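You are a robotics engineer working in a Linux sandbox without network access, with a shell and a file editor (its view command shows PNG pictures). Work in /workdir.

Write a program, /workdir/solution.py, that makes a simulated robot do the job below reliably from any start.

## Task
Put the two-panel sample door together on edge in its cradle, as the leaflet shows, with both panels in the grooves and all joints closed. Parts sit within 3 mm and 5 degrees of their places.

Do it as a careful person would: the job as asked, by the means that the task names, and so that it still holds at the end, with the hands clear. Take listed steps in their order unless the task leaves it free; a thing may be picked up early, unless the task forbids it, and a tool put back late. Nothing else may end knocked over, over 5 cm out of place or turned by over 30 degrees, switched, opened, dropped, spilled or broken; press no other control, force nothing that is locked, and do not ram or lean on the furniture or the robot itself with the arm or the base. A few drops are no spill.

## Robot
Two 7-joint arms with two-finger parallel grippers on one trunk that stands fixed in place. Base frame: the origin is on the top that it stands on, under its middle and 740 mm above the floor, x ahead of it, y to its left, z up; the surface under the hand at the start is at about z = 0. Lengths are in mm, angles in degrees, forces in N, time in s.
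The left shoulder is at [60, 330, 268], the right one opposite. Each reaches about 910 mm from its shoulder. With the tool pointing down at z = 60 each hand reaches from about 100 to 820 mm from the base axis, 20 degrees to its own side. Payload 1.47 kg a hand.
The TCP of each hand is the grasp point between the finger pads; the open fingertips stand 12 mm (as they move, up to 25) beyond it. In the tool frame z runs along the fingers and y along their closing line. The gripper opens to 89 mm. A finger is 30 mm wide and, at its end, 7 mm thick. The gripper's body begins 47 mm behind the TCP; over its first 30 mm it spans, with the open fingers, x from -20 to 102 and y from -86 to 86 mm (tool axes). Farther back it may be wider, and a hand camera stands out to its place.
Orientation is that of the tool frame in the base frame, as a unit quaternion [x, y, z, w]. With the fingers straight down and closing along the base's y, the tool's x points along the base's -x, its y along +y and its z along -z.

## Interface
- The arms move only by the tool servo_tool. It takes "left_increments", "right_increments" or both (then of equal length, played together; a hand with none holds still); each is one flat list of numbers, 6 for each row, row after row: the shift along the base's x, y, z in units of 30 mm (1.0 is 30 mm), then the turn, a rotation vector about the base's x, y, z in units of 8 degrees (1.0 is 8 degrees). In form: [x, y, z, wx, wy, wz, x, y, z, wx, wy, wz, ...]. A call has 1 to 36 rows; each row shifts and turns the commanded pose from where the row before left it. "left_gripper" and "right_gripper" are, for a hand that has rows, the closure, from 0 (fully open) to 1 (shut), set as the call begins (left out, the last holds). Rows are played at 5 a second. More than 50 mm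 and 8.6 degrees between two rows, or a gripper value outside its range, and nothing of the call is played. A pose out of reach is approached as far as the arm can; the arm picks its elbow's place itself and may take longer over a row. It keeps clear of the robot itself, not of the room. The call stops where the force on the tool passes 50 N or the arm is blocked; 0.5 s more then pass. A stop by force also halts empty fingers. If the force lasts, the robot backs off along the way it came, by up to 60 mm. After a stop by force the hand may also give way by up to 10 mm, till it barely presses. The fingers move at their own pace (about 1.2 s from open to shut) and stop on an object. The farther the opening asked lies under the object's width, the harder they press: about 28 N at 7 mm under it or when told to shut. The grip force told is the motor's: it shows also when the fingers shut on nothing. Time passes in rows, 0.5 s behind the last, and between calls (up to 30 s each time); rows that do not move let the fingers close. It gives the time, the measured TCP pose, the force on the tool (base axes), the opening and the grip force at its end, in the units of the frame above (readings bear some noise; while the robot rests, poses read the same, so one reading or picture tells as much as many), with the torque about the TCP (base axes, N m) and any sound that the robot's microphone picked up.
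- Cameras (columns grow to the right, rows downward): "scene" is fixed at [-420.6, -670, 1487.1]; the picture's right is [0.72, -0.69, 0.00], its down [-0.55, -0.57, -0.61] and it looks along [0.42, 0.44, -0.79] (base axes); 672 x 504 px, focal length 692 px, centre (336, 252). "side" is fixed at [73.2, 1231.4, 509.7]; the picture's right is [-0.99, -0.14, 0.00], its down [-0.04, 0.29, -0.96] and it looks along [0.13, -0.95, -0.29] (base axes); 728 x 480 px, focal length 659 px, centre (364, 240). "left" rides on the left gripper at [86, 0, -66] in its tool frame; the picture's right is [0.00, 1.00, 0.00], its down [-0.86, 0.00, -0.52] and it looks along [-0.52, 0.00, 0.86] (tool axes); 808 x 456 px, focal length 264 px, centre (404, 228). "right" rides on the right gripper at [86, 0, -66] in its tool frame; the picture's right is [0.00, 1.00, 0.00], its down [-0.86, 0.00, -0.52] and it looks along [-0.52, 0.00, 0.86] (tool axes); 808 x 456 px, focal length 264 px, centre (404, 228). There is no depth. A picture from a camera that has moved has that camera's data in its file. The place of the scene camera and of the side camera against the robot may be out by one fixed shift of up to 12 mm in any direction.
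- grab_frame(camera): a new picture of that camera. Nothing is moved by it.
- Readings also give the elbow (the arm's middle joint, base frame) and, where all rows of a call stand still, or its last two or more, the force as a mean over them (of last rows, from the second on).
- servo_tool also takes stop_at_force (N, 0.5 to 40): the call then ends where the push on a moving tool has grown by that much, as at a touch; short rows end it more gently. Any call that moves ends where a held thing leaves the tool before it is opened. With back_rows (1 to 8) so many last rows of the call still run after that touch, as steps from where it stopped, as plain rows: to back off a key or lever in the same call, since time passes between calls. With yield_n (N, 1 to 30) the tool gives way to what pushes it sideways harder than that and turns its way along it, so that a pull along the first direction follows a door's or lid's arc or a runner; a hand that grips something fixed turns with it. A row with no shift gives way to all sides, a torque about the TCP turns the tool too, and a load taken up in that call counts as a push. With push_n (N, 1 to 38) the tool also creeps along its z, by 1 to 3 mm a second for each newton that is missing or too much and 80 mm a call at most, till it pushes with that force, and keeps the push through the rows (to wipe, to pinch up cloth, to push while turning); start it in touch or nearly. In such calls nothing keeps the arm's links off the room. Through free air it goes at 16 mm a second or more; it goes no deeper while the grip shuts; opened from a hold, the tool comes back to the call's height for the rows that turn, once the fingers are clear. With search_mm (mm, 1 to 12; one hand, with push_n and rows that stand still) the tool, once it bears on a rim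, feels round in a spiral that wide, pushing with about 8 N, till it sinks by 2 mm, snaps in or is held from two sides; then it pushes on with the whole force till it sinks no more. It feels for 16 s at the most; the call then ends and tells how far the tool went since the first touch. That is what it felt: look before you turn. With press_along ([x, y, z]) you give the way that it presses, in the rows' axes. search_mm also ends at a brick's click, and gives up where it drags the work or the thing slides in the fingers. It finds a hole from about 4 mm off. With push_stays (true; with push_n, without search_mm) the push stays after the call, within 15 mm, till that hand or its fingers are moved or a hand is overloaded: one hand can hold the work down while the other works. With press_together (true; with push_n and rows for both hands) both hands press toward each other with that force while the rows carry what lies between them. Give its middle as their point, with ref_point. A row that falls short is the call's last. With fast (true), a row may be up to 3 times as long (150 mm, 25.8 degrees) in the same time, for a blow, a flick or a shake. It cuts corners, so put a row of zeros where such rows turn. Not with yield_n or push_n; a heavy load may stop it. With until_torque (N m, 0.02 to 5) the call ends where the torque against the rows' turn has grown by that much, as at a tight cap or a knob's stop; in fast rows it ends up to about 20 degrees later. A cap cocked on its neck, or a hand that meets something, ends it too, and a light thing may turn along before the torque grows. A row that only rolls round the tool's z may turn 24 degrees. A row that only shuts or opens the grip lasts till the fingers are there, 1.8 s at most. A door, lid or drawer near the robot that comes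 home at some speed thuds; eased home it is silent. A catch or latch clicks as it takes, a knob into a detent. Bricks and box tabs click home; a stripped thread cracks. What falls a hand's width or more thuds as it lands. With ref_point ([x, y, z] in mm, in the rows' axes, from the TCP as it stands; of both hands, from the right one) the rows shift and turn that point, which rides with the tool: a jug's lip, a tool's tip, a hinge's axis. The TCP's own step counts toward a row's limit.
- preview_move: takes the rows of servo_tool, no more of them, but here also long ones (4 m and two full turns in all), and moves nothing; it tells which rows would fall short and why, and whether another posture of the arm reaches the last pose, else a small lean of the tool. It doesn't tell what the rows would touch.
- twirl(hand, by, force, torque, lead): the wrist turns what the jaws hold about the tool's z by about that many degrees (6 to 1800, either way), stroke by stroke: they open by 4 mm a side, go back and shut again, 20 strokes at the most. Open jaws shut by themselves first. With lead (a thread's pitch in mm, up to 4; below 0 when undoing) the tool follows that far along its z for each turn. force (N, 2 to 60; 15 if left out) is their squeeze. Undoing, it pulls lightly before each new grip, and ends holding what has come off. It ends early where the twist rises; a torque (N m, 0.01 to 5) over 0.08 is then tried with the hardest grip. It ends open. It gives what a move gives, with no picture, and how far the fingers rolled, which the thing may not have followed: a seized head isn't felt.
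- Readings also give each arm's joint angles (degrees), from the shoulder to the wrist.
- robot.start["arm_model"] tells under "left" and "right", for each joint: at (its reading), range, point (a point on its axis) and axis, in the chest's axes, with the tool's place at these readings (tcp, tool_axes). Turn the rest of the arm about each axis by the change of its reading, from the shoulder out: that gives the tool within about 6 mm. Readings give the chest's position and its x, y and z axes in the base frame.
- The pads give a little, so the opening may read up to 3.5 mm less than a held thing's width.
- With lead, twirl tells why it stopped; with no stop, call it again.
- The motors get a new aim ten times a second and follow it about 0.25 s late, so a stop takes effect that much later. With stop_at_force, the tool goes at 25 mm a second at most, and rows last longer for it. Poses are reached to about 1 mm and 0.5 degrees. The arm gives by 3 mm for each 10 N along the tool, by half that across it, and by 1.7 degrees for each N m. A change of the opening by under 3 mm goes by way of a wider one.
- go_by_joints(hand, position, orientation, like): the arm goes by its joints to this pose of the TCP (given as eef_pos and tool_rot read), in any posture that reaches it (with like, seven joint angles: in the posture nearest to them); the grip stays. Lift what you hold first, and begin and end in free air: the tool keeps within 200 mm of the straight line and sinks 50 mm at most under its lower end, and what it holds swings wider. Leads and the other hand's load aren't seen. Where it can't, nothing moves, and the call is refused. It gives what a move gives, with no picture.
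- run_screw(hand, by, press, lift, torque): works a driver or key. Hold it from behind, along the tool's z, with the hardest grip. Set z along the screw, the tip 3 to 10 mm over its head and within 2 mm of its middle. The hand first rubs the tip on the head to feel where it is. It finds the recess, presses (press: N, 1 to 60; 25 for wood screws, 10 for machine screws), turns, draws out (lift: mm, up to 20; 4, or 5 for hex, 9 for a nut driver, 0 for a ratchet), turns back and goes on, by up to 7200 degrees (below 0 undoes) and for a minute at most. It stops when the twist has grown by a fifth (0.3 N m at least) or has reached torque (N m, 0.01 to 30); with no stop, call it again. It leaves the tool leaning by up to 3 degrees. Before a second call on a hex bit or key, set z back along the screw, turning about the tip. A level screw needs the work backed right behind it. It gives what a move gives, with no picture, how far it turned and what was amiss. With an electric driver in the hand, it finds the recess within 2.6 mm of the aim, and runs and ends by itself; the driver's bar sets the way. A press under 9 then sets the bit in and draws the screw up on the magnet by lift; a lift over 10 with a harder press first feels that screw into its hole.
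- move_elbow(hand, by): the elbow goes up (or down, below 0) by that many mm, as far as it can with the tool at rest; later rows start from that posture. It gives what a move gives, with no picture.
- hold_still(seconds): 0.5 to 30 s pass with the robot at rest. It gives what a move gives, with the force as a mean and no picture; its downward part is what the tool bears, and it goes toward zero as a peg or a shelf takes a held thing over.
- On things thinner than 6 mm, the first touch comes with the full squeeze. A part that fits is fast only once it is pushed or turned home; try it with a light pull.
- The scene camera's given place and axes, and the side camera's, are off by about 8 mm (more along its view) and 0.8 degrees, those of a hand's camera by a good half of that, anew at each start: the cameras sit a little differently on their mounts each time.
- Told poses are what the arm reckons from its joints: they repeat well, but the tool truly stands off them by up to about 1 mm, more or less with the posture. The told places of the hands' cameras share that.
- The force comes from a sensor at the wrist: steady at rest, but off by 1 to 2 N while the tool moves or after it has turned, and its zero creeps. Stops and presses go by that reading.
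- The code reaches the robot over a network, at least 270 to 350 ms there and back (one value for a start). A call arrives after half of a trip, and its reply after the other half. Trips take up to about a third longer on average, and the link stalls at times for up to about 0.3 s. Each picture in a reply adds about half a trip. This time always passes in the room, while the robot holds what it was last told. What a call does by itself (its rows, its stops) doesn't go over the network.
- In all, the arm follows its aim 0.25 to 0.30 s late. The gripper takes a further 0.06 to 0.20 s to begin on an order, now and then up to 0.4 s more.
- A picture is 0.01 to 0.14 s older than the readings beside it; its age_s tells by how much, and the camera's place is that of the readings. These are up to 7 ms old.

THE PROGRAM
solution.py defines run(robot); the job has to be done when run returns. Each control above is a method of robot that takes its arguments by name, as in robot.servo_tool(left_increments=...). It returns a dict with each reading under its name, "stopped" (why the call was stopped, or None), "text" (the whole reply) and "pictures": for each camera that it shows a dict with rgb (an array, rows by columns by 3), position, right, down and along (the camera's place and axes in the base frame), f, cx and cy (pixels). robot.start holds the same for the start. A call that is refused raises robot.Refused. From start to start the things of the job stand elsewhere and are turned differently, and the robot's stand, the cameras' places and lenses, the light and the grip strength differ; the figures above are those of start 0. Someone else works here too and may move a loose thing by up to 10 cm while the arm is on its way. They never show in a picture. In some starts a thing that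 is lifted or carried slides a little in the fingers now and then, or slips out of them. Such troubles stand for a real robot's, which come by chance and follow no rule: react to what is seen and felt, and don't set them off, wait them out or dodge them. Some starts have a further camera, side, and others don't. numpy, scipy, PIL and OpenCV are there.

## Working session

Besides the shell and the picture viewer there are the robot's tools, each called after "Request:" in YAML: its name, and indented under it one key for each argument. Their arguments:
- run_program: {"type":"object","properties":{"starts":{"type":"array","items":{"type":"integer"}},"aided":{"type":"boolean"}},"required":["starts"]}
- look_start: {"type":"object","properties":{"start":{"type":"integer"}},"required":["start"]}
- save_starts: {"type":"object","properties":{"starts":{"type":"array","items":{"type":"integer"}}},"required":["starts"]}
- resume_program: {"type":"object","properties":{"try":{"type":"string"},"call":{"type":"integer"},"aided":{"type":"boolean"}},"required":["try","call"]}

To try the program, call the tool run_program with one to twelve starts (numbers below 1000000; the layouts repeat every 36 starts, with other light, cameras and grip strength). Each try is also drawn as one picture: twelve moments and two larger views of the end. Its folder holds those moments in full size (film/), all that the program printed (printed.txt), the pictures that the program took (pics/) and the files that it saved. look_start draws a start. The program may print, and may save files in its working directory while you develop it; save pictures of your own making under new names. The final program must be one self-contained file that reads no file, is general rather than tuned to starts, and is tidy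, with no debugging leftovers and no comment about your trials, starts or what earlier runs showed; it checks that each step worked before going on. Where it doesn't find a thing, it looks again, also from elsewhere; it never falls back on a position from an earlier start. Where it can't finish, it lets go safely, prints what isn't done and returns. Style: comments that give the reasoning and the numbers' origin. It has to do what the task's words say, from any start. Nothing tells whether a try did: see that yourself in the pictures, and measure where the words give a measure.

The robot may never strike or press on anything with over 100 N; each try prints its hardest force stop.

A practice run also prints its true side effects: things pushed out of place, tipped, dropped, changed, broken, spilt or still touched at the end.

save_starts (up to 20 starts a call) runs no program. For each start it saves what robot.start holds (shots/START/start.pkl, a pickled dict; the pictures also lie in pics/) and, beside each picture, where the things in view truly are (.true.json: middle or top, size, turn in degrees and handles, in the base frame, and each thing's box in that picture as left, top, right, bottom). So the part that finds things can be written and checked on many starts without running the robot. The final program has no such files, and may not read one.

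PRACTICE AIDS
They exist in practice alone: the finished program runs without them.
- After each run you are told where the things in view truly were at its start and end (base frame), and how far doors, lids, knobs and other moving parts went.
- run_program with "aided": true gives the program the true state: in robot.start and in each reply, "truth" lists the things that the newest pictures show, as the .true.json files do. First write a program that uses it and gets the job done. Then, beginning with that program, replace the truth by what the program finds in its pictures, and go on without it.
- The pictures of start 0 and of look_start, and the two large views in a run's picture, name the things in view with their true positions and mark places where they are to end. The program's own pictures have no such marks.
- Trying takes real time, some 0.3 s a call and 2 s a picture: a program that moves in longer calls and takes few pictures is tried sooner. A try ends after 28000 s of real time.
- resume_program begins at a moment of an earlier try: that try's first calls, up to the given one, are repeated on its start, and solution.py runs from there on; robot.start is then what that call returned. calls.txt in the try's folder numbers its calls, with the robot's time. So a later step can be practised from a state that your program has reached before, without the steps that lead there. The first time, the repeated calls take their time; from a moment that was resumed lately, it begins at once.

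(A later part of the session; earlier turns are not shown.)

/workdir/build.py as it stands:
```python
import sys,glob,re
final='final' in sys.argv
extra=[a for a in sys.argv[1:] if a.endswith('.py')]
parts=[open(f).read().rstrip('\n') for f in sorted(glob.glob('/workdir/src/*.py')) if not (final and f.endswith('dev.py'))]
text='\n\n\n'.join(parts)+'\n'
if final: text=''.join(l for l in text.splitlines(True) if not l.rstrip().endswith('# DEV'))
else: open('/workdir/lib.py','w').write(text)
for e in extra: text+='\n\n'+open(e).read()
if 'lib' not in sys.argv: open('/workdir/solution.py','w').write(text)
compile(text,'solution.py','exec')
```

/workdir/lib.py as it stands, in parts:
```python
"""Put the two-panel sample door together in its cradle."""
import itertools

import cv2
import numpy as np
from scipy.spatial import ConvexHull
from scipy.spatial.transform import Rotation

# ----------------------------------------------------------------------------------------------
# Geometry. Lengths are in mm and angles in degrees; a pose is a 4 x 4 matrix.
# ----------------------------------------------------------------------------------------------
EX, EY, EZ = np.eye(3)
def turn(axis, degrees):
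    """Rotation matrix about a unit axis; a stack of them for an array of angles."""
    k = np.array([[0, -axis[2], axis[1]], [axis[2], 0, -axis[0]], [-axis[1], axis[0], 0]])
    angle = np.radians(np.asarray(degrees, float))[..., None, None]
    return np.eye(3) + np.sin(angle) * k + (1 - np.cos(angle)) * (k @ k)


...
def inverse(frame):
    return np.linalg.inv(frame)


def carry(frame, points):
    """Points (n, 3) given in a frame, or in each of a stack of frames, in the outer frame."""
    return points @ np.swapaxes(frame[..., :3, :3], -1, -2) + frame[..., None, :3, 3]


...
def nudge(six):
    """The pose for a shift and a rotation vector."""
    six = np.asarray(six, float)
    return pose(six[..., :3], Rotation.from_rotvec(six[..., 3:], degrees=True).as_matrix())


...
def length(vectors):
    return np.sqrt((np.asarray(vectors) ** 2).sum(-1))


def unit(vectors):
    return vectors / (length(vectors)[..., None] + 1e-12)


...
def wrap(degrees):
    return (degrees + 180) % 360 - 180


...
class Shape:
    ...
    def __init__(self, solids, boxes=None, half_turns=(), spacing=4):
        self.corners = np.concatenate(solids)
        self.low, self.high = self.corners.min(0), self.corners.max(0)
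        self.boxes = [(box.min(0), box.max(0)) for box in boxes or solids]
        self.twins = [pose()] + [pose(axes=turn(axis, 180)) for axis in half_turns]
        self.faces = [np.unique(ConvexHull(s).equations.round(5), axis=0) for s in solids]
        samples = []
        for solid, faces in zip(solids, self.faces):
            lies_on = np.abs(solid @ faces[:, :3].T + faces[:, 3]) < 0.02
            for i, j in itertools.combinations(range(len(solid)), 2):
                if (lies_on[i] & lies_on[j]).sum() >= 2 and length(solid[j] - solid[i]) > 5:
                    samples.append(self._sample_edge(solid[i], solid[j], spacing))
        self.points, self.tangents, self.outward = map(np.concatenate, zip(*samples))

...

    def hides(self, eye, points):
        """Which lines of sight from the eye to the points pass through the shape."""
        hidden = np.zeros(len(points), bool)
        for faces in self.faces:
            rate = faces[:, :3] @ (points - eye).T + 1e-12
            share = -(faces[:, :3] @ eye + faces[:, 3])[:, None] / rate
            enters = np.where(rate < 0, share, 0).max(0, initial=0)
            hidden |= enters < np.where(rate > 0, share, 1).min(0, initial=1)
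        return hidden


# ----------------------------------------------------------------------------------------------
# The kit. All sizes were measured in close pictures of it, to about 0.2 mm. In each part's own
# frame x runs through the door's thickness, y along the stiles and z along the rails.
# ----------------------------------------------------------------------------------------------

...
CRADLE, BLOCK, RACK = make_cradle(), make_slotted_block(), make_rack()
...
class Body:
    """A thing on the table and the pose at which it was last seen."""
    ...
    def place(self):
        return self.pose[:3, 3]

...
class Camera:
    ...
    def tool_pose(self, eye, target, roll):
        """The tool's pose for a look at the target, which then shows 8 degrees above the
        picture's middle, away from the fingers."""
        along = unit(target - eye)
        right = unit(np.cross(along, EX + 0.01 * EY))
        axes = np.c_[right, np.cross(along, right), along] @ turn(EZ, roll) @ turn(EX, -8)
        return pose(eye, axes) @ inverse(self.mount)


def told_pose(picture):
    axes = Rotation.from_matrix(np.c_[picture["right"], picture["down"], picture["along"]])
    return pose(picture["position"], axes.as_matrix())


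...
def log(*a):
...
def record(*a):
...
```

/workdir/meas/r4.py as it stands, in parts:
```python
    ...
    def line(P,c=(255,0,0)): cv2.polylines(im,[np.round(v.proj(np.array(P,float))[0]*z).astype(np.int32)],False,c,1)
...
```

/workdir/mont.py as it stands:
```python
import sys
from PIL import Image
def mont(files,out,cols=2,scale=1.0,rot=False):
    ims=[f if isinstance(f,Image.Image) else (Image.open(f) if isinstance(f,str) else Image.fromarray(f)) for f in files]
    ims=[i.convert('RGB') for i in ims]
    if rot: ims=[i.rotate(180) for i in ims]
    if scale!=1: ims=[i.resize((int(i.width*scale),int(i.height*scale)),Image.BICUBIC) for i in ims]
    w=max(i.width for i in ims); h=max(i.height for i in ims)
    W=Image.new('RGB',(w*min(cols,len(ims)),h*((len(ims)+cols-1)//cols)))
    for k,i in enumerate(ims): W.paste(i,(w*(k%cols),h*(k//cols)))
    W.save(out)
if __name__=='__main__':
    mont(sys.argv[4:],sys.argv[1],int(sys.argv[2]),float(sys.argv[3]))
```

Request:
run_program:
  starts: [15,16,17,18,19,20,21,22,23,24,25]
  aided: true

```text
start 15: the program ran to its end; ended at 82 s after 45 calls; force stops 0; side effects: none; picture: runs/008_start15/film.png
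truly, at the start (base frame, mm): grooved door stile middle [243.0, 764.0, 23.0], turned -179.0 degrees; grooved door stile middle [221.0, 219.0, 23.0], turned -89.0 degrees; door end rail middle [483.0, 510.0, 10.0], turned -106.0 degrees; twin-grooved door rail middle [70.0, 538.0, 10.0], turned -171.0 degrees; door end rail middle [524.0, 699.0, 10.0], turned -17.0 degrees; small primed panel middle [320.0, 50.0, 78.0], turned -90.0 degrees; small primed panel middle [390.0, 50.0, 78.0], turned -90.0 degrees; leaflet middle [546.0, 132.0, 133.0], turned -98.0 degrees
truly, at the end (base frame, mm): grooved door stile middle [243.0, 764.0, 23.0], turned -179.0 degrees; grooved door stile middle [221.0, 219.0, 23.0], turned -89.0 degrees; door end rail middle [483.0, 510.0, 10.0], turned -106.0 degrees; twin-grooved door rail middle [70.0, 538.0, 10.0], turned -171.0 degrees; door end rail middle [524.0, 699.0, 10.0], turned -17.0 degrees; small primed panel middle [320.0, 50.0, 78.0], turned -90.0 degrees; small primed panel middle [390.0, 50.0, 78.0], turned -90.0 degrees

start 16: the program ran to its end; ended at 84 s after 43 calls; force stops 0; side effects: none; picture: runs/008_start16/film.png
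truly, at the start (base frame, mm): grooved door stile middle [564.0, 314.0, 23.0], turned 141.0 degrees; grooved door stile middle [164.0, -203.0, 23.0], turned -79.0 degrees; door end rail middle [493.0, 103.0, 10.0], turned 68.0 degrees; twin-grooved door rail middle [180.0, 104.0, 10.0], turned -151.0 degrees; door end rail middle [485.0, -25.0, 10.0], turned -9.0 degrees; small primed panel middle [321.0, -350.0, 78.0], turned -90.0 degrees; small primed panel middle [390.0, -350.0, 78.0], turned -90.0 degrees; leaflet middle [577.0, -381.0, 133.0], turned -79.0 degrees
truly, at the end (base frame, mm): grooved door stile middle [564.0, 314.0, 23.0], turned 141.0 degrees; grooved door stile middle [164.0, -203.0, 23.0], turned -79.0 degrees; door end rail middle [493.0, 103.0, 10.0], turned 68.0 degrees; twin-grooved door rail middle [180.0, 104.0, 10.0], turned -151.0 degrees; door end rail middle [485.0, -25.0, 10.0], turned -9.0 degrees; small primed panel middle [321.0, -350.0, 78.0], turned -90.0 degrees; small primed panel middle [390.0, -350.0, 78.0], turned -90.0 degrees

start 17: the program ran to its end; ended at 80 s after 43 calls; force stops 0; side effects: none; picture: runs/008_start17/film.png
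truly, at the start (base frame, mm): grooved door stile middle [121.0, 36.0, 23.0], turned -94.0 degrees; grooved door stile middle [197.0, -205.0, 23.0], turned -88.0 degrees; door end rail middle [361.0, -18.0, 10.0], turned -2.0 degrees; twin-grooved door rail middle [532.0, 219.0, 23.0], turned -114.0 degrees; door end rail middle [509.0, 284.0, 10.0], turned 91.0 degrees; small primed panel middle [271.0, -350.0, 78.0], turned -90.0 degrees; small primed panel middle [340.0, -350.0, 78.0], turned -90.0 degrees; leaflet middle [503.0, -353.0, 133.0], turned -102.0 degrees
truly, at the end (base frame, mm): grooved door stile middle [121.0, 36.0, 23.0], turned -94.0 degrees; grooved door stile middle [197.0, -205.0, 23.0], turned -88.0 degrees; door end rail middle [361.0, -18.0, 10.0], turned -2.0 degrees; twin-grooved door rail middle [532.0, 219.0, 23.0], turned -114.0 degrees; door end rail middle [509.0, 284.0, 10.0], turned 91.0 degrees; small primed panel middle [271.0, -350.0, 78.0], turned -90.0 degrees; small primed panel middle [340.0, -350.0, 78.0], turned -90.0 degrees

start 18: the program ran to its end; ended at 82 s after 44 calls; force stops 0; side effects: none; picture: runs/008_start18/film.png
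truly, at the start (base frame, mm): grooved door stile middle [209.0, 227.0, 23.0], turned -70.0 degrees; grooved door stile middle [208.0, -203.0, 23.0], turned -98.0 degrees; door end rail middle [144.0, 87.0, 10.0], turned 6.0 degrees; twin-grooved door rail middle [411.0, 120.0, 10.0], turned 22.0 degrees; door end rail middle [571.0, 68.0, 10.0], turned -106.0 degrees; small primed panel middle [321.0, -300.0, 78.0], turned -90.0 degrees; small primed panel middle [390.0, -300.0, 78.0], turned -90.0 degrees; leaflet middle [581.0, -288.0, 133.0], turned -88.0 degrees
truly, at the end (base frame, mm): grooved door stile middle [209.0, 227.0, 23.0], turned -70.0 degrees; grooved door stile middle [208.0, -203.0, 23.0], turned -98.0 degrees; door end rail middle [144.0, 87.0, 10.0], turned 6.0 degrees; twin-grooved door rail middle [411.0, 120.0, 10.0], turned 22.0 degrees; door end rail middle [571.0, 68.0, 10.0], turned -106.0 degrees; small primed panel middle [321.0, -300.0, 78.0], turned -90.0 degrees; small primed panel middle [390.0, -300.0, 78.0], turned -90.0 degrees; thick washer middle [240.0, -745.0, 24.0], turned -90.0 degrees

start 19: the program ran to its end; ended at 84 s after 44 calls; force stops 0; side effects: none; picture: runs/008_start19/film.png
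truly, at the start (base frame, mm): grooved door stile middle [203.0, 325.0, 23.0], turned -109.0 degrees; grooved door stile middle [219.0, -80.0, 23.0], turned -90.0 degrees; door end rail middle [429.0, 224.0, 10.0], turned -12.0 degrees; twin-grooved door rail middle [537.0, 238.0, 10.0], turned -113.0 degrees; door end rail middle [417.0, 43.0, 10.0], turned -30.0 degrees; small primed panel middle [321.0, -250.0, 78.0], turned -90.0 degrees; small primed panel middle [390.0, -250.0, 78.0], turned -90.0 degrees; leaflet middle [606.0, -200.0, 133.0], turned -91.0 degrees
truly, at the end (base frame, mm): grooved door stile middle [203.0, 325.0, 23.0], turned -109.0 degrees; grooved door stile middle [219.0, -80.0, 23.0], turned -90.0 degrees; door end rail middle [429.0, 224.0, 10.0], turned -12.0 degrees; twin-grooved door rail middle [537.0, 238.0, 10.0], turned -113.0 degrees; door end rail middle [417.0, 43.0, 10.0], turned -30.0 degrees; small primed panel middle [321.0, -250.0, 78.0], turned -90.0 degrees; small primed panel middle [390.0, -250.0, 78.0], turned -90.0 degrees; thick washer middle [240.0, -695.0, 24.0], turned -90.0 degrees; thick washer middle [240.0, -745.0, 24.0], turned -90.0 degrees

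start 20: the program ran to its end; ended at 84 s after 44 calls; force stops 0; side effects: none; picture: runs/008_start20/film.png
truly, at the start (base frame, mm): grooved door stile middle [190.0, 542.0, 23.0], turned -132.0 degrees; grooved door stile middle [151.0, 132.0, 23.0], turned -97.0 degrees; door end rail middle [472.0, 328.0, 10.0], turned -85.0 degrees; twin-grooved door rail middle [229.0, 277.0, 10.0], turned -4.0 degrees; door end rail middle [536.0, 554.0, 10.0], turned -7.0 degrees; small primed panel middle [320.0, -50.0, 78.0], turned -90.0 degrees; small primed panel middle [390.0, -50.0, 78.0], turned -90.0 degrees; leaflet middle [588.0, 49.0, 133.0], turned -99.0 degrees
truly, at the end (base frame, mm): grooved door stile middle [190.0, 542.0, 23.0], turned -132.0 degrees; grooved door stile middle [151.0, 132.0, 23.0], turned -97.0 degrees; door end rail middle [472.0, 328.0, 10.0], turned -85.0 degrees; twin-grooved door rail middle [229.0, 277.0, 10.0], turned -4.0 degrees; door end rail middle [536.0, 554.0, 10.0], turned -7.0 degrees; small primed panel middle [320.0, -50.0, 78.0], turned -90.0 degrees; small primed panel middle [390.0, -50.0, 78.0], turned -90.0 degrees; thick washer middle [240.0, -545.0, 24.0], turned -90.0 degrees; thick washer middle [240.0, -495.0, 24.0], turned -90.0 degrees

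start 21: the program ran to its end; ended at 83 s after 44 calls; force stops 0; side effects: none; picture: runs/008_start21/film.png
truly, at the start (base frame, mm): grooved door stile middle [154.0, 583.0, 23.0], turned -76.0 degrees; grooved door stile middle [195.0, 164.0, 23.0], turned -110.0 degrees; door end rail middle [325.0, 421.0, 51.0], turned -90.0 degrees; twin-grooved door rail middle [482.0, 400.0, 10.0], turned -15.0 degrees; door end rail middle [386.0, 562.0, 36.0], turned 165.0 degrees; small primed panel middle [320.0, -50.0, 78.0], turned -90.0 degrees; small primed panel middle [390.0, -50.0, 78.0], turned -90.0 degrees; leaflet middle [560.0, -17.0, 133.0], turned -100.0 degrees
truly, at the end (base frame, mm): grooved door stile middle [154.0, 583.0, 23.0], turned -76.0 degrees; grooved door stile middle [195.0, 164.0, 23.0], turned -110.0 degrees; door end rail middle [325.0, 421.0, 51.0], turned -90.0 degrees; twin-grooved door rail middle [482.0, 400.0, 10.0], turned -15.0 degrees; door end rail middle [386.0, 562.0, 36.0], turned 165.0 degrees; small primed panel middle [320.0, -50.0, 78.0], turned -90.0 degrees; small primed panel middle [390.0, -50.0, 78.0], turned -90.0 degrees; thick washer middle [240.0, -545.0, 24.0], turned -90.0 degrees; thick washer middle [240.0, -495.0, 24.0], turned -90.0 degrees

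start 22: the program ran to its end; ended at 83 s after 44 calls; force stops 0; side effects: none; picture: runs/008_start22/film.png
truly, at the start (base frame, mm): grooved door stile middle [177.0, 100.0, 23.0], turned -99.0 degrees; grooved door stile middle [248.0, -148.0, 23.0], turned -89.0 degrees; door end rail middle [350.0, 173.0, 32.0], turned 46.0 degrees; twin-grooved door rail middle [345.0, 403.0, 10.0], turned -58.0 degrees; door end rail middle [421.0, 165.0, 10.0], turned -134.0 degrees; small primed panel middle [321.0, -350.0, 78.0], turned -90.0 degrees; small primed panel middle [390.0, -350.0, 78.0], turned -90.0 degrees; leaflet middle [528.0, -329.0, 133.0], turned -87.0 degrees
truly, at the end (base frame, mm): grooved door stile middle [177.0, 100.0, 23.0], turned -99.0 degrees; grooved door stile middle [248.0, -148.0, 23.0], turned -89.0 degrees; door end rail middle [350.0, 173.0, 32.0], turned 46.0 degrees; twin-grooved door rail middle [345.0, 403.0, 10.0], turned -58.0 degrees; door end rail middle [421.0, 165.0, 10.0], turned -134.0 degrees; small primed panel middle [321.0, -350.0, 78.0], turned -90.0 degrees; small primed panel middle [390.0, -350.0, 78.0], turned -90.0 degrees

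start 23: the program ran to its end; ended at 77 s after 43 calls; force stops 0; side effects: none; picture: runs/008_start23/film.png
truly, at the start (base frame, mm): grooved door stile middle [104.0, 4.0, 23.0], turned -99.0 degrees; grooved door stile middle [186.0, -146.0, 23.0], turned -91.0 degrees; door end rail middle [408.0, 23.0, 10.0], turned -16.0 degrees; twin-grooved door rail middle [604.0, 223.0, 10.0], turned -93.0 degrees; door end rail middle [498.0, 175.0, 10.0], turned 83.0 degrees; small primed panel middle [321.0, -350.0, 78.0], turned -90.0 degrees; small primed panel middle [390.0, -350.0, 78.0], turned -90.0 degrees; leaflet middle [601.0, -233.0, 133.0], turned -92.0 degrees
truly, at the end (base frame, mm): grooved door stile middle [104.0, 4.0, 23.0], turned -99.0 degrees; grooved door stile middle [186.0, -146.0, 23.0], turned -91.0 degrees; door end rail middle [408.0, 23.0, 10.0], turned -16.0 degrees; twin-grooved door rail middle [604.0, 223.0, 10.0], turned -93.0 degrees; door end rail middle [498.0, 175.0, 10.0], turned 83.0 degrees; small primed panel middle [321.0, -350.0, 78.0], turned -90.0 degrees; small primed panel middle [390.0, -350.0, 78.0], turned -90.0 degrees

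start 24: the program ran to its end; ended at 84 s after 44 calls; force stops 0; side effects: none; picture: runs/008_start24/film.png
truly, at the start (base frame, mm): grooved door stile middle [162.0, 543.0, 23.0], turned -141.0 degrees; grooved door stile middle [194.0, 170.0, 23.0], turned -99.0 degrees; door end rail middle [433.0, 273.0, 10.0], turned -13.0 degrees; twin-grooved door rail middle [599.0, 399.0, 10.0], turned 159.0 degrees; door end rail middle [450.0, 447.0, 10.0], turned 54.0 degrees; small primed panel middle [320.0, -50.0, 78.0], turned -90.0 degrees; small primed panel middle [390.0, -50.0, 78.0], turned -90.0 degrees; leaflet middle [616.0, -8.0, 133.0], turned -90.0 degrees
truly, at the end (base frame, mm): grooved door stile middle [162.0, 543.0, 23.0], turned -141.0 degrees; grooved door stile middle [194.0, 170.0, 23.0], turned -99.0 degrees; door end rail middle [433.0, 273.0, 10.0], turned -13.0 degrees; twin-grooved door rail middle [599.0, 399.0, 10.0], turned 159.0 degrees; door end rail middle [450.0, 447.0, 10.0], turned 54.0 degrees; small primed panel middle [320.0, -50.0, 78.0], turned -90.0 degrees; small primed panel middle [390.0, -50.0, 78.0], turned -90.0 degrees; thick washer middle [240.0, -545.0, 24.0], turned -90.0 degrees; thick washer middle [240.0, -495.0, 24.0], turned -90.0 degrees

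start 25: the program ran to its end; ended at 85 s after 45 calls; force stops 0; side effects: none; picture: runs/008_start25/film.png
truly, at the start (base frame, mm): grooved door stile middle [143.0, 623.0, 23.0], turned -123.0 degrees; grooved door stile middle [198.0, 244.0, 23.0], turned -97.0 degrees; door end rail middle [454.0, 693.0, 22.0], turned 140.0 degrees; twin-grooved door rail middle [542.0, 636.0, 10.0], turned 26.0 degrees; door end rail middle [595.0, 769.0, 10.0], turned 52.0 degrees; small primed panel middle [320.0, 150.0, 78.0], turned -90.0 degrees; small primed panel middle [390.0, 150.0, 78.0], turned -90.0 degrees; leaflet middle [535.0, 270.0, 133.0], turned -86.0 degrees
truly, at the end (base frame, mm): grooved door stile middle [143.0, 623.0, 23.0], turned -123.0 degrees; grooved door stile middle [198.0, 244.0, 23.0], turned -97.0 degrees; door end rail middle [454.0, 693.0, 22.0], turned 140.0 degrees; twin-grooved door rail middle [542.0, 636.0, 10.0], turned 26.0 degrees; door end rail middle [595.0, 769.0, 10.0], turned 52.0 degrees; small primed panel middle [320.0, 150.0, 78.0], turned -90.0 degrees; small primed panel middle [390.0, 150.0, 78.0], turned -90.0 degrees
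```

Request:
run_program:
  starts: [26,27,28,29,30,31,32,33,34,35]
  aided: true

```text
start 26: the program ran to its end; ended at 81 s after 43 calls; force stops 0; side effects: none; picture: runs/009_start26/film.png
truly, at the start (base frame, mm): grooved door stile middle [118.0, 88.0, 23.0], turned 74.0 degrees; grooved door stile middle [181.0, -318.0, 23.0], turned -98.0 degrees; door end rail middle [366.0, -6.0, 10.0], turned -177.0 degrees; twin-grooved door rail middle [459.0, 71.0, 10.0], turned -9.0 degrees; door end rail middle [319.0, 352.0, 10.0], turned 82.0 degrees; small primed panel middle [271.0, -400.0, 78.0], turned -90.0 degrees; small primed panel middle [340.0, -400.0, 78.0], turned -90.0 degrees; leaflet middle [490.0, -396.0, 133.0], turned -81.0 degrees
truly, at the end (base frame, mm): grooved door stile middle [118.0, 88.0, 23.0], turned 74.0 degrees; grooved door stile middle [181.0, -318.0, 23.0], turned -98.0 degrees; door end rail middle [366.0, -6.0, 10.0], turned -177.0 degrees; twin-grooved door rail middle [459.0, 71.0, 10.0], turned -9.0 degrees; door end rail middle [319.0, 352.0, 10.0], turned 82.0 degrees; small primed panel middle [271.0, -400.0, 78.0], turned -90.0 degrees; small primed panel middle [340.0, -400.0, 78.0], turned -90.0 degrees

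start 27: the program ran to its end; ended at 82 s after 44 calls; force stops 0; side effects: none; picture: runs/009_start27/film.png
truly, at the start (base frame, mm): grooved door stile middle [182.0, 203.0, 23.0], turned 178.0 degrees; grooved door stile middle [152.0, -100.0, 23.0], turned -84.0 degrees; door end rail middle [465.0, 153.0, 10.0], turned -87.0 degrees; twin-grooved door rail middle [427.0, 26.0, 12.0], turned 132.0 degrees; door end rail middle [144.0, 127.0, 10.0], turned -84.0 degrees; small primed panel middle [321.0, -350.0, 78.0], turned -90.0 degrees; small primed panel middle [390.0, -350.0, 78.0], turned -90.0 degrees; leaflet middle [571.0, -322.0, 133.0], turned -94.0 degrees
truly, at the end (base frame, mm): grooved door stile middle [182.0, 203.0, 23.0], turned 178.0 degrees; grooved door stile middle [152.0, -100.0, 23.0], turned -84.0 degrees; door end rail middle [465.0, 153.0, 10.0], turned -87.0 degrees; twin-grooved door rail middle [427.0, 26.0, 12.0], turned 132.0 degrees; door end rail middle [144.0, 127.0, 10.0], turned -84.0 degrees; small primed panel middle [321.0, -350.0, 78.0], turned -90.0 degrees; small primed panel middle [390.0, -350.0, 78.0], turned -90.0 degrees

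start 28: the program ran to its end; ended at 87 s after 45 calls; force stops 0; side effects: none; picture: runs/009_start28/film.png
truly, at the start (base frame, mm): grooved door stile middle [17.0, 606.0, 23.0], turned -83.0 degrees; grooved door stile middle [172.0, 201.0, 23.0], turned -99.0 degrees; door end rail middle [220.0, 748.0, 32.0], turned 105.0 degrees; twin-grooved door rail middle [198.0, 831.0, 10.0], turned -54.0 degrees; door end rail middle [137.0, 694.0, 14.0], turned -167.0 degrees; small primed panel middle [270.0, 100.0, 78.0], turned -90.0 degrees; small primed panel middle [339.0, 100.0, 78.0], turned -90.0 degrees; leaflet middle [531.0, 223.0, 133.0], turned -87.0 degrees
truly, at the end (base frame, mm): grooved door stile middle [17.0, 606.0, 23.0], turned -83.0 degrees; grooved door stile middle [172.0, 201.0, 23.0], turned -99.0 degrees; door end rail middle [220.0, 748.0, 32.0], turned 105.0 degrees; twin-grooved door rail middle [198.0, 831.0, 10.0], turned -54.0 degrees; door end rail middle [137.0, 694.0, 14.0], turned -167.0 degrees; small primed panel middle [270.0, 100.0, 78.0], turned -90.0 degrees; small primed panel middle [339.0, 100.0, 78.0], turned -90.0 degrees

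start 29: the program ran to its end; ended at 81 s after 44 calls; force stops 0; side effects: none; picture: runs/009_start29/film.png
truly, at the start (base frame, mm): grooved door stile middle [122.0, 2.0, 23.0], turned -85.0 degrees; grooved door stile middle [196.0, -227.0, 23.0], turned -88.0 degrees; door end rail middle [415.0, 328.0, 10.0], turned -98.0 degrees; twin-grooved door rail middle [376.0, 118.0, 32.0], turned -153.0 degrees; door end rail middle [415.0, 88.0, 10.0], turned 162.0 degrees; small primed panel middle [270.0, -400.0, 78.0], turned -90.0 degrees; small primed panel middle [340.0, -400.0, 78.0], turned -90.0 degrees; leaflet middle [498.0, -419.0, 133.0], turned -82.0 degrees
truly, at the end (base frame, mm): grooved door stile middle [122.0, 2.0, 23.0], turned -85.0 degrees; grooved door stile middle [196.0, -227.0, 23.0], turned -88.0 degrees; door end rail middle [415.0, 328.0, 10.0], turned -98.0 degrees; twin-grooved door rail middle [376.0, 118.0, 32.0], turned -153.0 degrees; door end rail middle [415.0, 88.0, 10.0], turned 162.0 degrees; small primed panel middle [270.0, -400.0, 78.0], turned -90.0 degrees; small primed panel middle [340.0, -400.0, 78.0], turned -90.0 degrees

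start 30: the program ran to its end; ended at 82 s after 44 calls; force stops 0; side effects: none; picture: runs/009_start30/film.png
truly, at the start (base frame, mm): grooved door stile middle [146.0, 136.0, 23.0], turned 88.0 degrees; grooved door stile middle [212.0, -151.0, 23.0], turned -89.0 degrees; door end rail middle [474.0, 194.0, 10.0], turned -73.0 degrees; twin-grooved door rail middle [203.0, 242.0, 36.0], turned -72.0 degrees; door end rail middle [451.0, -8.0, 10.0], turned 174.0 degrees; small primed panel middle [320.0, -350.0, 78.0], turned -90.0 degrees; small primed panel middle [390.0, -350.0, 78.0], turned -90.0 degrees; leaflet middle [567.0, -376.0, 133.0], turned -99.0 degrees
truly, at the end (base frame, mm): grooved door stile middle [146.0, 136.0, 23.0], turned 88.0 degrees; grooved door stile middle [212.0, -151.0, 23.0], turned -89.0 degrees; door end rail middle [474.0, 194.0, 10.0], turned -73.0 degrees; twin-grooved door rail middle [203.0, 242.0, 36.0], turned -72.0 degrees; door end rail middle [451.0, -8.0, 10.0], turned 174.0 degrees; small primed panel middle [320.0, -350.0, 78.0], turned -90.0 degrees; small primed panel middle [390.0, -350.0, 78.0], turned -90.0 degrees

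start 31: the program ran to its end; ended at 81 s after 43 calls; force stops 0; side effects: none; picture: runs/009_start31/film.png
truly, at the start (base frame, mm): grooved door stile middle [144.0, 85.0, 23.0], turned -178.0 degrees; grooved door stile middle [187.0, -342.0, 23.0], turned -107.0 degrees; door end rail middle [154.0, 200.0, 10.0], turned 97.0 degrees; twin-grooved door rail middle [313.0, 168.0, 36.0], turned 85.0 degrees; door end rail middle [462.0, -58.0, 10.0], turned 122.0 degrees; small primed panel middle [321.0, -450.0, 78.0], turned -90.0 degrees; small primed panel middle [390.0, -450.0, 78.0], turned -90.0 degrees; leaflet middle [552.0, -469.0, 133.0], turned -82.0 degrees
truly, at the end (base frame, mm): grooved door stile middle [144.0, 85.0, 23.0], turned -178.0 degrees; grooved door stile middle [187.0, -342.0, 23.0], turned -107.0 degrees; door end rail middle [154.0, 200.0, 10.0], turned 97.0 degrees; twin-grooved door rail middle [313.0, 168.0, 36.0], turned 85.0 degrees; door end rail middle [462.0, -58.0, 10.0], turned 122.0 degrees; small primed panel middle [321.0, -450.0, 78.0], turned -90.0 degrees; small primed panel middle [390.0, -450.0, 78.0], turned -90.0 degrees

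start 32: the program ran to its end; ended at 81 s after 44 calls; force stops 0; side effects: none; picture: runs/009_start32/film.png
truly, at the start (base frame, mm): grooved door stile middle [112.0, 574.0, 23.0], turned 67.0 degrees; grooved door stile middle [217.0, 134.0, 23.0], turned -84.0 degrees; door end rail middle [413.0, 369.0, 10.0], turned -176.0 degrees; twin-grooved door rail middle [549.0, 498.0, 10.0], turned -45.0 degrees; door end rail middle [419.0, 560.0, 10.0], turned -122.0 degrees; small primed panel middle [320.0, 50.0, 78.0], turned -90.0 degrees; small primed panel middle [390.0, 50.0, 78.0], turned -90.0 degrees; leaflet middle [578.0, 187.0, 133.0], turned -87.0 degrees
truly, at the end (base frame, mm): grooved door stile middle [112.0, 574.0, 23.0], turned 67.0 degrees; grooved door stile middle [217.0, 134.0, 23.0], turned -84.0 degrees; door end rail middle [413.0, 369.0, 10.0], turned -176.0 degrees; twin-grooved door rail middle [549.0, 498.0, 10.0], turned -45.0 degrees; door end rail middle [419.0, 560.0, 10.0], turned -122.0 degrees; small primed panel middle [320.0, 50.0, 78.0], turned -90.0 degrees; small primed panel middle [390.0, 50.0, 78.0], turned -90.0 degrees

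start 33: the program ran to its end; ended at 78 s after 45 calls; force stops 0; side effects: none; picture: runs/009_start33/film.png
truly, at the start (base frame, mm): grooved door stile middle [629.0, 476.0, 23.0], turned 75.0 degrees; grooved door stile middle [160.0, 174.0, 23.0], turned -94.0 degrees; door end rail middle [385.0, 727.0, 28.0], turned -119.0 degrees; twin-grooved door rail middle [155.0, 683.0, 10.0], turned -51.0 degrees; door end rail middle [173.0, 468.0, 10.0], turned 22.0 degrees; small primed panel middle [320.0, 50.0, 78.0], turned -90.0 degrees; small primed panel middle [390.0, 50.0, 78.0], turned -90.0 degrees; leaflet middle [536.0, 3.0, 133.0], turned -94.0 degrees
truly, at the end (base frame, mm): grooved door stile middle [629.0, 476.0, 23.0], turned 75.0 degrees; grooved door stile middle [160.0, 174.0, 23.0], turned -94.0 degrees; door end rail middle [385.0, 727.0, 28.0], turned -119.0 degrees; twin-grooved door rail middle [155.0, 683.0, 10.0], turned -51.0 degrees; door end rail middle [173.0, 468.0, 10.0], turned 22.0 degrees; small primed panel middle [320.0, 50.0, 78.0], turned -90.0 degrees; small primed panel middle [390.0, 50.0, 78.0], turned -90.0 degrees

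start 34: the program ran to its end; ended at 78 s after 43 calls; force stops 0; side effects: none; picture: runs/009_start34/film.png
truly, at the start (base frame, mm): grooved door stile middle [287.0, 218.0, 23.0], turned 175.0 degrees; grooved door stile middle [216.0, -149.0, 23.0], turned -102.0 degrees; door end rail middle [530.0, 24.0, 10.0], turned 135.0 degrees; twin-grooved door rail middle [582.0, 268.0, 10.0], turned -2.0 degrees; door end rail middle [572.0, -22.0, 22.0], turned -120.0 degrees; small primed panel middle [321.0, -350.0, 78.0], turned -90.0 degrees; small primed panel middle [390.0, -350.0, 78.0], turned -90.0 degrees; leaflet middle [562.0, -313.0, 133.0], turned -94.0 degrees
truly, at the end (base frame, mm): grooved door stile middle [287.0, 218.0, 23.0], turned 175.0 degrees; grooved door stile middle [216.0, -149.0, 23.0], turned -102.0 degrees; door end rail middle [530.0, 24.0, 10.0], turned 135.0 degrees; twin-grooved door rail middle [582.0, 268.0, 10.0], turned -2.0 degrees; door end rail middle [572.0, -22.0, 22.0], turned -120.0 degrees; small primed panel middle [321.0, -350.0, 78.0], turned -90.0 degrees; small primed panel middle [390.0, -350.0, 78.0], turned -90.0 degrees

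start 35: the program ran to its end; ended at 83 s after 44 calls; force stops 0; side effects: none; picture: runs/009_start35/film.png
truly, at the start (base frame, mm): grooved door stile middle [219.0, 265.0, 23.0], turned -76.0 degrees; grooved door stile middle [158.0, -88.0, 23.0], turned -67.0 degrees; door end rail middle [337.0, 316.0, 36.0], turned 14.0 degrees; twin-grooved door rail middle [587.0, 235.0, 10.0], turned 132.0 degrees; door end rail middle [503.0, 68.0, 10.0], turned -45.0 degrees; small primed panel middle [320.0, -300.0, 78.0], turned -90.0 degrees; small primed panel middle [390.0, -300.0, 78.0], turned -90.0 degrees; leaflet middle [571.0, -284.0, 133.0], turned -78.0 degrees
truly, at the end (base frame, mm): grooved door stile middle [219.0, 265.0, 23.0], turned -76.0 degrees; grooved door stile middle [158.0, -88.0, 23.0], turned -67.0 degrees; door end rail middle [337.0, 316.0, 36.0], turned 14.0 degrees; twin-grooved door rail middle [587.0, 235.0, 10.0], turned 132.0 degrees; door end rail middle [503.0, 68.0, 10.0], turned -45.0 degrees; small primed panel middle [320.0, -300.0, 78.0], turned -90.0 degrees; small primed panel middle [390.0, -300.0, 78.0], turned -90.0 degrees; thick washer middle [240.0, -745.0, 24.0], turned -90.0 degrees
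```

```bash
cd /workdir && cat > src/2_vision.py <<'E'
# ----------------------------------------------------------------------------------------------
# Vision. Straight edges are matched between pictures into lines in space, the known shapes are
# tried along these lines, and the best tries are fitted to the edges to a fraction of a pixel.
# ----------------------------------------------------------------------------------------------

# Spreads (three shifts, three turns) that the fits allow. The first two are the robot's own
# figures for a camera's mount and for the tool's true place against the told one.
MOUNT_SPREAD = np.array([4, 4, 6, 0.5, 0.5, 0.5])
VIEW_SPREAD = np.array([0.5, 0.5, 0.5, 0.08, 0.08, 0.08])
LOOSE = np.array([30, 30, 30, 20, 20, 20.0])
UPRIGHT = np.array([30, 30, 0.02, 0.01, 0.01, 20])


def told_pose(picture):
    axes = Rotation.from_matrix(np.c_[picture["right"], picture["down"], picture["along"]])
    return pose(picture["position"], axes.as_matrix())


class Camera:
    """A hand's camera: its told place in the tool frame and the error of that place."""

    def __init__(self, picture, tool):
        self.mount = inverse(tool) @ told_pose(picture)
        self.error = np.zeros(6)

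    def tool_pose(self, eye, target, roll):
        """The tool's pose for a look at the target, which then shows 8 degrees above the
        picture's middle, away from the fingers."""
        along = unit(target - eye)
        right = unit(np.cross(along, EX + 0.01 * EY))
        axes = np.c_[right, np.cross(along, right), along] @ turn(EZ, roll) @ turn(EX, -8)
        return pose(eye, axes) @ inverse(self.mount)


class View:
    """One picture with its camera's pose. robot_balls mark what the robot itself covers."""

    def __init__(self, camera, picture, robot_balls):
        self.camera, self.told, self.tweak = camera, told_pose(picture), np.zeros(6)
        self.focal, self.centre = picture["f"], np.array([picture["cx"], picture["cy"]]) - 0.5
        self.rgb = np.ascontiguousarray(picture["rgb"], np.uint8)
        self.size = np.array(self.rgb.shape[1::-1])
        coarse = np.stack(np.meshgrid(*[np.arange(1.5, n, 4) for n in self.size]), -1)
        rays, covered = self.rays(coarse), np.zeros(coarse.shape[:2], np.uint8)
        for offset, radius in zip(robot_balls[:, :3] - self.eye, robot_balls[:, 3] + 3):
            if length(offset) > radius + 15:        # not the balls round this very camera
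                covered |= rays @ offset > np.sqrt(offset @ offset - radius ** 2)
        covered = cv2.morphologyEx(covered, cv2.MORPH_CLOSE, np.ones((3, 3)))
        self.usable = cv2.resize(covered, self.size.tolist(), interpolation=cv2.INTER_NEAREST) == 0
        self.usable[:3] = self.usable[-3:] = self.usable[:, :3] = self.usable[:, -3:] = False

    @property
    def pose(self):
        return self.told @ nudge(self.camera.error + self.tweak)

    @property
    def eye(self):
        return self.pose[:3, 3]

    def rays(self, pixels):
        flat = (pixels - self.centre) / self.focal
        return unit(np.concatenate([flat, np.ones_like(flat[..., :1])], -1)) @ self.pose[:3, :3].T

    def project(self, points):
        """Pixels of points; those behind the camera land far outside the picture."""
        where = self.pose
        local = (points - where[:3, 3]) @ where[:3, :3]
        return self.centre + self.focal * local[..., :2] / np.maximum(local[..., 2:], 1e-3)

    def cells(self, pixels):
        """Array indices of pixels. Those outside fall on the rim, which is not usable."""
        whole = (pixels + 0.5).clip(0, self.size - 1).astype(int)
        return whole[..., 1], whole[..., 0]

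    @cached_property
    def warmth(self):
        """Red against blue: the table is below 0, the panels are near it, wood is well above."""
        red, _, blue = cv2.split(cv2.blur(self.rgb, (3, 3)).astype(np.float32))
        return (red - blue) / (red + blue + 10)

    @cached_property
    def nearness(self):
        """For eight directions of an edge, how near each pixel is to such an edge (0 to 255)."""
        smooth = cv2.GaussianBlur(self.rgb, (0, 0), 0.7)
        rows, columns = np.nonzero(cv2.Canny(smooth, 40, 90, L2gradient=True))
        slope = (cv2.Sobel(smooth, cv2.CV_32F, 0, 1) - 1j * cv2.Sobel(smooth, cv2.CV_32F, 1, 0))
        double_angle = np.angle((slope[rows, columns] ** 2).sum(1), deg=True)
        maps = []
        for direction in range(0, 360, 45):
            alike = np.abs(wrap(double_angle - direction)) < 45
            canvas = np.ones(self.usable.shape, np.uint8)
            canvas[rows[alike], columns[alike]] = 0
            maps.append(255 * np.exp(-(cv2.distanceTransform(canvas, cv2.DIST_L2, 3) / 2.2) ** 2))
        return np.array(maps, np.uint8)

    @cached_property
    def strokes(self):
        """End pixels of the straight edges in brightness and in colour."""
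        channels = self.rgb[..., 1], (self.warmth * 250 + 110).clip(0, 255).astype(np.uint8)
        found = [cv2.createLineSegmentDetector().detect(c.copy())[0] for c in channels]
        ends = np.concatenate([f for f in found if f is not None] + [np.zeros((0, 1, 4))])
        ends = ends.reshape(-1, 2, 2)
        return ends[(length(ends[:, 1] - ends[:, 0]) > 18) & self.usable[self.cells(ends.mean(1))]]

    def edginess(self, points, tangents):
        """How well edges through points in space show here (0 to 1), and which are in view."""
        pixels = self.project(points)
        way = self.project(points + tangents) - pixels
        direction = np.round(np.arctan2(way[..., 1], way[..., 0]) * 8 / np.pi).astype(int) % 8
        cells = self.cells(pixels)
        return self.nearness[(direction, *cells)] / 255, self.usable[cells]

    def visible(self, body, bodies):
        """Indices of the body's edge points that nothing known hides."""
        shape, eye = body.shape, self.eye[None]
        index = np.flatnonzero(self.usable[self.cells(self.project(body.points()))])
        points = carry(body.pose, shape.points + 0.2 * shape.outward)
        for other in [body] + [other for other in bodies if other is not body]:
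            back = inverse(other.pose)
            index = index[~other.shape.hides(carry(back, eye)[0], carry(back, points[index]))]
        return index

    def offsets(self, body, index, reach):
        """Look across the body's edges for the picture's, up to `reach` pixels to each side.

        Returns the offsets, their weights (0 where no edge shows) and the directions looked in.
        """
        points = carry(body.pose, body.shape.points[index])
        pixels = self.project(points)
        way = unit(self.project(points + body.shape.tangents[index] @ body.pose[:3, :3].T) - pixels)
        across, steps = way[:, ::-1] * (1, -1), np.arange(-reach - 1, reach + 1.1, 0.5)
        profile = 0
        for aside in (-1, 0, 1):
            spots = (pixels + aside * way)[:, None] + steps[:, None] * across[:, None]
            profile = profile + cv2.remap(self.rgb, spots.astype(np.float32), None,
                                          cv2.INTER_CUBIC, borderMode=cv2.BORDER_REPLICATE) / 3
        slope = length(profile[:, 2:] - profile[:, :-2])
        before, here, after, steps = slope[:, :-2], slope[:, 1:-1], slope[:, 2:], steps[2:-2]
        # Above 50 grey levels a pixel every edge is as good as another, so the nearest wins.
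        merit = ((here > before) & (here >= after)) * here.clip(0, 50) * np.exp(-(steps / reach) ** 2)
        best = np.arange(len(index)), merit.argmax(1)
        bend = np.minimum(before - 2 * here + after, -1e-6)
        weights = ((here[best] - 10) / 25).clip(0, 1) * (merit[best] > 0)    # grain stays under 10
        return (steps[best[1]] + ((before - after) / bend / 4)[best]) * (weights > 0), weights, across


def calibrate(views):
    """First estimate of the cameras' mounts: rays to the same spot in two pictures must meet."""
    sift, rays = cv2.SIFT_create(1500, contrastThreshold=0.02), []
    spots = [sift.detectAndCompute(cv2.cvtColor(view.rgb, cv2.COLOR_RGB2GRAY),
                                   view.usable.astype(np.uint8)) for view in views]
    for (a, (keys_a, looks_a)), (b, (keys_b, looks_b)) in itertools.combinations(zip(views, spots), 2):
        if min(len(keys_a), len(keys_b)) > 1 and 60 < length(a.eye - b.eye) < 550:
            pairs = np.array([(keys_a[best.queryIdx].pt, keys_b[best.trainIdx].pt) for best, second
                              in cv2.BFMatcher().knnMatch(looks_a, looks_b, 2)
                              if best.distance < 0.8 * second.distance]).reshape(-1, 2, 2)
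            rays.append((a, b, pairs - 0.25))       # SIFT's pixels are a quarter off
    cameras = list(dict.fromkeys(view.camera for view in views))

    def misses(errors):
        for camera, error in zip(cameras, errors.reshape(-1, 6)):
            camera.error = error * MOUNT_SPREAD
        pixels = [errors / 3]
        for a, b, pairs in rays:
            base, ray_b = unit(b.eye - a.eye), b.rays(pairs[:, 1])
            normal_a, normal_b = np.cross(base, a.rays(pairs[:, 0])), np.cross(base, ray_b)
            pixels.append(a.focal * (normal_a * ray_b).sum(1)
                          / np.hypot(length(normal_a), length(normal_b)))
        return np.concatenate(pixels)

    errors = np.zeros(6 * len(cameras))
    for tolerance in (3, 0.5):
        errors = least_squares(misses, errors, loss="cauchy", f_scale=tolerance, max_nfev=15).x
    log("calibrated", (np.abs(misses(errors)) < 0.5).sum(), len(misses(errors)), *[c.error for c in cameras])  # DEV
    misses(errors)


def fit(views, spreads, bodies, reaches, anchors=(), cameras=()):
    """Move bodies till their edges lie on the pictures' (Gauss-Newton, one step for each reach).

    spreads: the bodies to move, each with how far it may be off, in its own axes.
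    bodies: all that may hide them. anchors: bodies that stay, and so pin down the views, which
    may then shift a little. cameras: those whose mounts are fitted too.
    Returns the spread that is left of each moved body.
    """
    movers = {**spreads, **dict.fromkeys(cameras, MOUNT_SPREAD),
              **dict.fromkeys(views if anchors or cameras else (), VIEW_SPREAD)}
    slots = {mover: np.arange(6) + 6 * i for i, mover in enumerate(movers)}
    prior = np.concatenate(list(movers.values())) ** -2.0
    origins = {body: body.pose for body in spreads}
    drift = np.concatenate([np.zeros(6 * len(spreads))] + [camera.error for camera in cameras]
                           + [view.tweak for view in views if view in slots])
    sights = [(view, body, view.visible(body, bodies))
              for view in views for body in [*spreads, *anchors]]
    for reach in reaches:
        normal, pull = np.diag(prior), -prior * drift
        for view, body, index in sights:
            if len(index) < 3:
                continue
            offsets, weights, across = view.offsets(body, index, reach)
            weights = weights / (1 + (3 * offsets / reach) ** 2) ** 2
            relative, points = inverse(view.pose) @ body.pose, body.shape.points[index]
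            local = carry(relative, points)
            rate = np.c_[across, -(across * local[:, :2]).sum(1) / local[:, 2]]
            rate *= view.focal / local[:, 2:]       # pixels for each mm, in the camera's axes
            by_view = -np.c_[rate, np.radians(np.cross(local, rate))]
            rate = rate @ relative[:3, :3]
            rates = {body: np.c_[rate, np.radians(np.cross(points, rate))],
                     view: by_view, view.camera: by_view}
            jacobian = np.hstack([rates[mover] for mover in rates if mover in slots])
            slot = np.concatenate([slots[mover] for mover in rates if mover in slots])
            normal[np.ix_(slot, slot)] += jacobian.T @ (jacobian * weights[:, None])
            pull[slot] += jacobian.T @ (weights * offsets)
        drift = drift + np.linalg.solve(normal, pull)
        for mover, slot in slots.items():
            if mover in origins:
                mover.pose = origins[mover] @ nudge(drift[slot])
            elif mover in cameras:
                mover.error = drift[slot]
            else:
                mover.tweak = drift[slot]
    left = np.sqrt(np.diag(inverse(normal)))
    return {body: left[slots[body]] for body in spreads}


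def support(views, body, bodies):
    """How many of the body's edge points show in the pictures, and how many should."""
    shown = expected = 0
    for view in views:
        index = view.visible(body, bodies)
        if len(index):
            offsets, weights, _ = view.offsets(body, index, 1.5)
            shown += (np.minimum(4 * weights, 1) * np.exp(-(offsets / 0.9) ** 4)).sum()
            expected += len(index)
    return shown, expected


def lines_in_space(views):
    """End points of the straight edges on which three views or more agree, the best first."""
    found, merits = [], []
    for view in views:
        ends, tries = view.rays(view.strokes), []
        normals = unit(np.cross(ends[:, 0], ends[:, 1]))
        for other in views:
            if not 40 < length(other.eye - view.eye) < 600:
                continue
            # A stroke and its camera span a plane; two such planes cut in the edge itself.
            theirs = other.rays(other.strokes)
            planes = unit(np.cross(theirs[:, 0], theirs[:, 1]))
            depths = (planes @ (other.eye - view.eye)) / (ends @ planes.T + 1e-9)
            heights = view.eye[2] + depths * ends[..., 2:]
            i, j = np.nonzero(((heights > -3) & (heights < 280) & (depths > 60)).all(1)
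                              & (np.abs(normals @ planes.T) < 0.985))
            lines = view.eye + depths[i, :, j][..., None] * ends[i]
            way = theirs[j, 1] - theirs[j, 0]
            shares = np.einsum("nek,nk->ne", unit(lines - other.eye) - theirs[j, :1], way)
            shares = np.sort(shares, 1) / (way * way).sum(1, keepdims=True)
            overlap = np.ptp(shares.clip(0, 1), axis=1) / np.maximum(1, np.ptp(shares, axis=1))
            keep = (overlap > 0.4) & (np.abs(length(lines[:, 1] - lines[:, 0]) - 235) < 200)
            tries.append((i[keep], lines[keep]))
        if not tries:
            continue
        stroke, lines = map(np.concatenate, zip(*tries))
        points = np.linspace(lines[:, 0], lines[:, 1], 8, axis=1)
        tangents, merit = unit(lines[:, 1:] - lines[:, :1]), 0
        for other in views:
            shows, in_view = other.edginess(points, tangents)
            merit = merit + (shows * in_view).mean(1) ** 3 - 0.15 * in_view.mean(1)
        order = np.argsort(-merit)
        best = order[np.unique(stroke[order], return_index=True)[1]]
        found += list(lines[best])
        merits += list(merit[best])
    distinct = []
    for i in np.argsort(merits)[::-1]:
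        if merits[i] > 1.5 and not any(lies_along(found[i], line) for line in distinct):
            distinct.append(found[i])
    return distinct


def lies_along(line, other):
    way = other[1] - other[0]
    return (length(np.cross(line - other[0], unit(way))).max() < 3
            and length(line.mean(0) - other.mean(0)) < length(way) / 2)
E
python3 - <<'E'
s=open('/workdir/src/1_geometry.py').read()
s=s.replace("import itertools\n","import itertools\nfrom functools import cached_property\n").replace("from scipy.spatial import ConvexHull","from scipy.optimize import least_squares\nfrom scipy.spatial import ConvexHull")
old=s[s.index("    def hides(self"):s.index("# ----------------------------------------------------------------------------------------------\n# The kit")]
new='''    def hides(self, eye, points):
        """Which lines of sight from the eye to the points pass through the shape."""
        def cuts(faces, ends):
            rate = faces[:, :3] @ (ends - eye).T + 1e-12
            share = -(faces[:, :3] @ eye + faces[:, 3])[:, None] / rate
            enters = np.where(rate < 0, share, 0).max(0, initial=0)
            return enters < np.where(rate > 0, share, 1).min(0, initial=1)

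        hidden = cuts(self.bounds, points)
        if hidden.any():
            hidden[hidden] = np.any([cuts(faces, points[hidden]) for faces in self.faces], 0)
        return hidden


'''
s=s.replace(old,new)
s=s.replace("        self.boxes = [(box","        self.bounds = np.c_[np.r_[np.eye(3), -np.eye(3)], np.r_[-self.high, self.low]]\n        self.boxes = [(box")
open('/workdir/src/1_geometry.py','w').write(s)
E
cat > data.py <<'E'
import os; os.environ['OFFLINE']='1'; os.environ.setdefault('OMP_NUM_THREADS','1'); os.environ.setdefault('OPENBLAS_NUM_THREADS','1')
import glob,json,pickle,time,sys
from PIL import Image
from lib import *
from mont import mont
cv2.setNumThreads(1)
def records(d):
    out=[]
    with open(d+'/record.pkl','rb') as f:
        while True:
            try: out.append(pickle.load(f))
            except EOFError: return out
def survey_dir(s): return sorted(glob.glob(f'/workdir/runs/00[6-9]_start{s}'))[0]
def load(d):
    R=records(d); st=R[0][1]
    cams={h:Camera(R[0][2][h],pose(st[h+'_eef_pos'],Rotation.from_quat(st[h+'_tool_rot']).as_matrix())) for h in ('left','right')}
    files=[f for f in sorted(glob.glob(d+'/pics/*.png')) if '000_' not in f and ('left' in f or 'right' in f)]
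    views=[]
    for r,f in zip([r for r in R if r[0]=='view'],files):
        p=dict(r[2]); p['rgb']=np.array(Image.open(f).convert('RGB'))
        v=View(cams[r[1]],p,r[3]); v.state=r[4]; v.file=f; v.hand=r[1]; views.append(v)
    return cams,views,R
def truth(s):
    th={}
    for f in sorted(glob.glob(f'/workdir/shots/{s%36}/pics/*.true.json')):
        for t in json.load(open(f))['things']: th[(t['name'],tuple(t['centre']))]=t
    return list(th.values())
def true_cradle(s):
    p=max([t['centre'] for t in truth(s) if 'primed' in t['name']])
    return np.array([round((p[0]-65)/25)*25,round((p[1]+320)/10)*10,0.])
def draw(v,bodies,z=1,lines=(),mask=False):
    im=cv2.resize(v.rgb,None,fx=z,fy=z,interpolation=cv2.INTER_CUBIC)
    if mask: im[cv2.resize(v.usable.astype(np.uint8),None,fx=z,fy=z)==0,1]=160
    for b in bodies:
        for u in v.project(b.points()[v.visible(b,bodies)]):
            cv2.circle(im,tuple(int(round(x)) for x in (u+.5)*z-.5),0 if z<2 else 1,(255,0,0),-1)
    for l in lines:
        u=((v.project(l)+.5)*z-.5).clip(-1e4,1e4).round().astype(int)
        cv2.line(im,tuple(u[0].tolist()),tuple(u[1].tolist()),(255,0,255),1)
    return im
E
python3 build.py lib && cat > t2.py <<'E'
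from data import *
for s in (2,28):
    t=time.time(); cams,views,R=load(survey_dir(s)); print('load',time.time()-t)
    t=time.time(); calibrate(views); print('cal',time.time()-t)
    c=true_cradle(s)
    B=[Body(CRADLE,pose(c)),Body(BLOCK,pose(c+(0,300,0))),Body(RACK,pose(c+(30,-320,0)))]
    t=time.time(); L=lines_in_space(views); print('lines',time.time()-t,len(L),[len(v.strokes) for v in views])
    t=time.time(); fit(views,dict.fromkeys(B,UPRIGHT),B,(3,2,2,1.5,1.5),cameras=list(cams.values())); print('fit',time.time()-t)
    print([c.error for c in cams.values()],[b.place-c for b in B],[support(views,b,B) for b in B])
    print(np.array([v.tweak for v in views]).std(0))
mont([draw(views[i],[],1,L,True) for i in (1,2,4,5)],'v/a.png',2)
E
python3 t2.py
```

```text
load 0.2576253414154053
calibrated 895 3600 [-5.35 -1.73  3.41  0.25 -0.11 -0.06] [-4.08  0.69  5.66 -0.14  0.34  0.32]
cal 2.422070026397705
lines 9.251956701278687 634 [195, 239, 187, 228, 185, 174, 225, 335, 271, 339, 267, 281]
fit 0.14398837089538574
[array([-4.28, -1.53,  4.39,  0.23, -0.19,  0.01]), array([-4.15,  1.15,  5.48, -0.12,  0.34,  0.34])] [array([-0.71, -0.1 ,  0.  ]), array([ -3.27, 299.37,  -0.  ]), array([  28.81, -319.88,   -0.  ])] [(np.float64(4433.696647394006), 4836), (np.float64(725.4780616647731), 1855), (np.float64(1548.181885758571), 2165)]
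[0.14 0.11 0.11 0.02 0.03 0.02]
load 0.2540762424468994
calibrated 1060 4147 [-5.42  2.44  6.83 -0.52 -0.28 -0.59] [ 1.55  2.5  -9.8   0.25 -0.13 -0.12]
cal 2.477449655532837
lines 12.826444864273071 749 [347, 285, 282, 327, 246, 258, 178, 293, 162, 340, 312, 258]
fit 0.13839030265808105
[array([-5.48,  3.11,  9.44, -0.39, -0.27, -0.61]), array([ 1.9 ,  1.56, -7.43,  0.18, -0.14, -0.15])] [array([-1.02, -0.12,  0.  ]), array([  0.62, 298.69,  -0.  ]), array([  29.32, -319.76,   -0.  ])] [(np.float64(4014.4942166799883), 4600), (np.float64(381.69953880743924), 1165), (np.float64(1704.3015653317996), 2635)]
[0.16 0.05 0.06 0.02 0.03 0.02]
```

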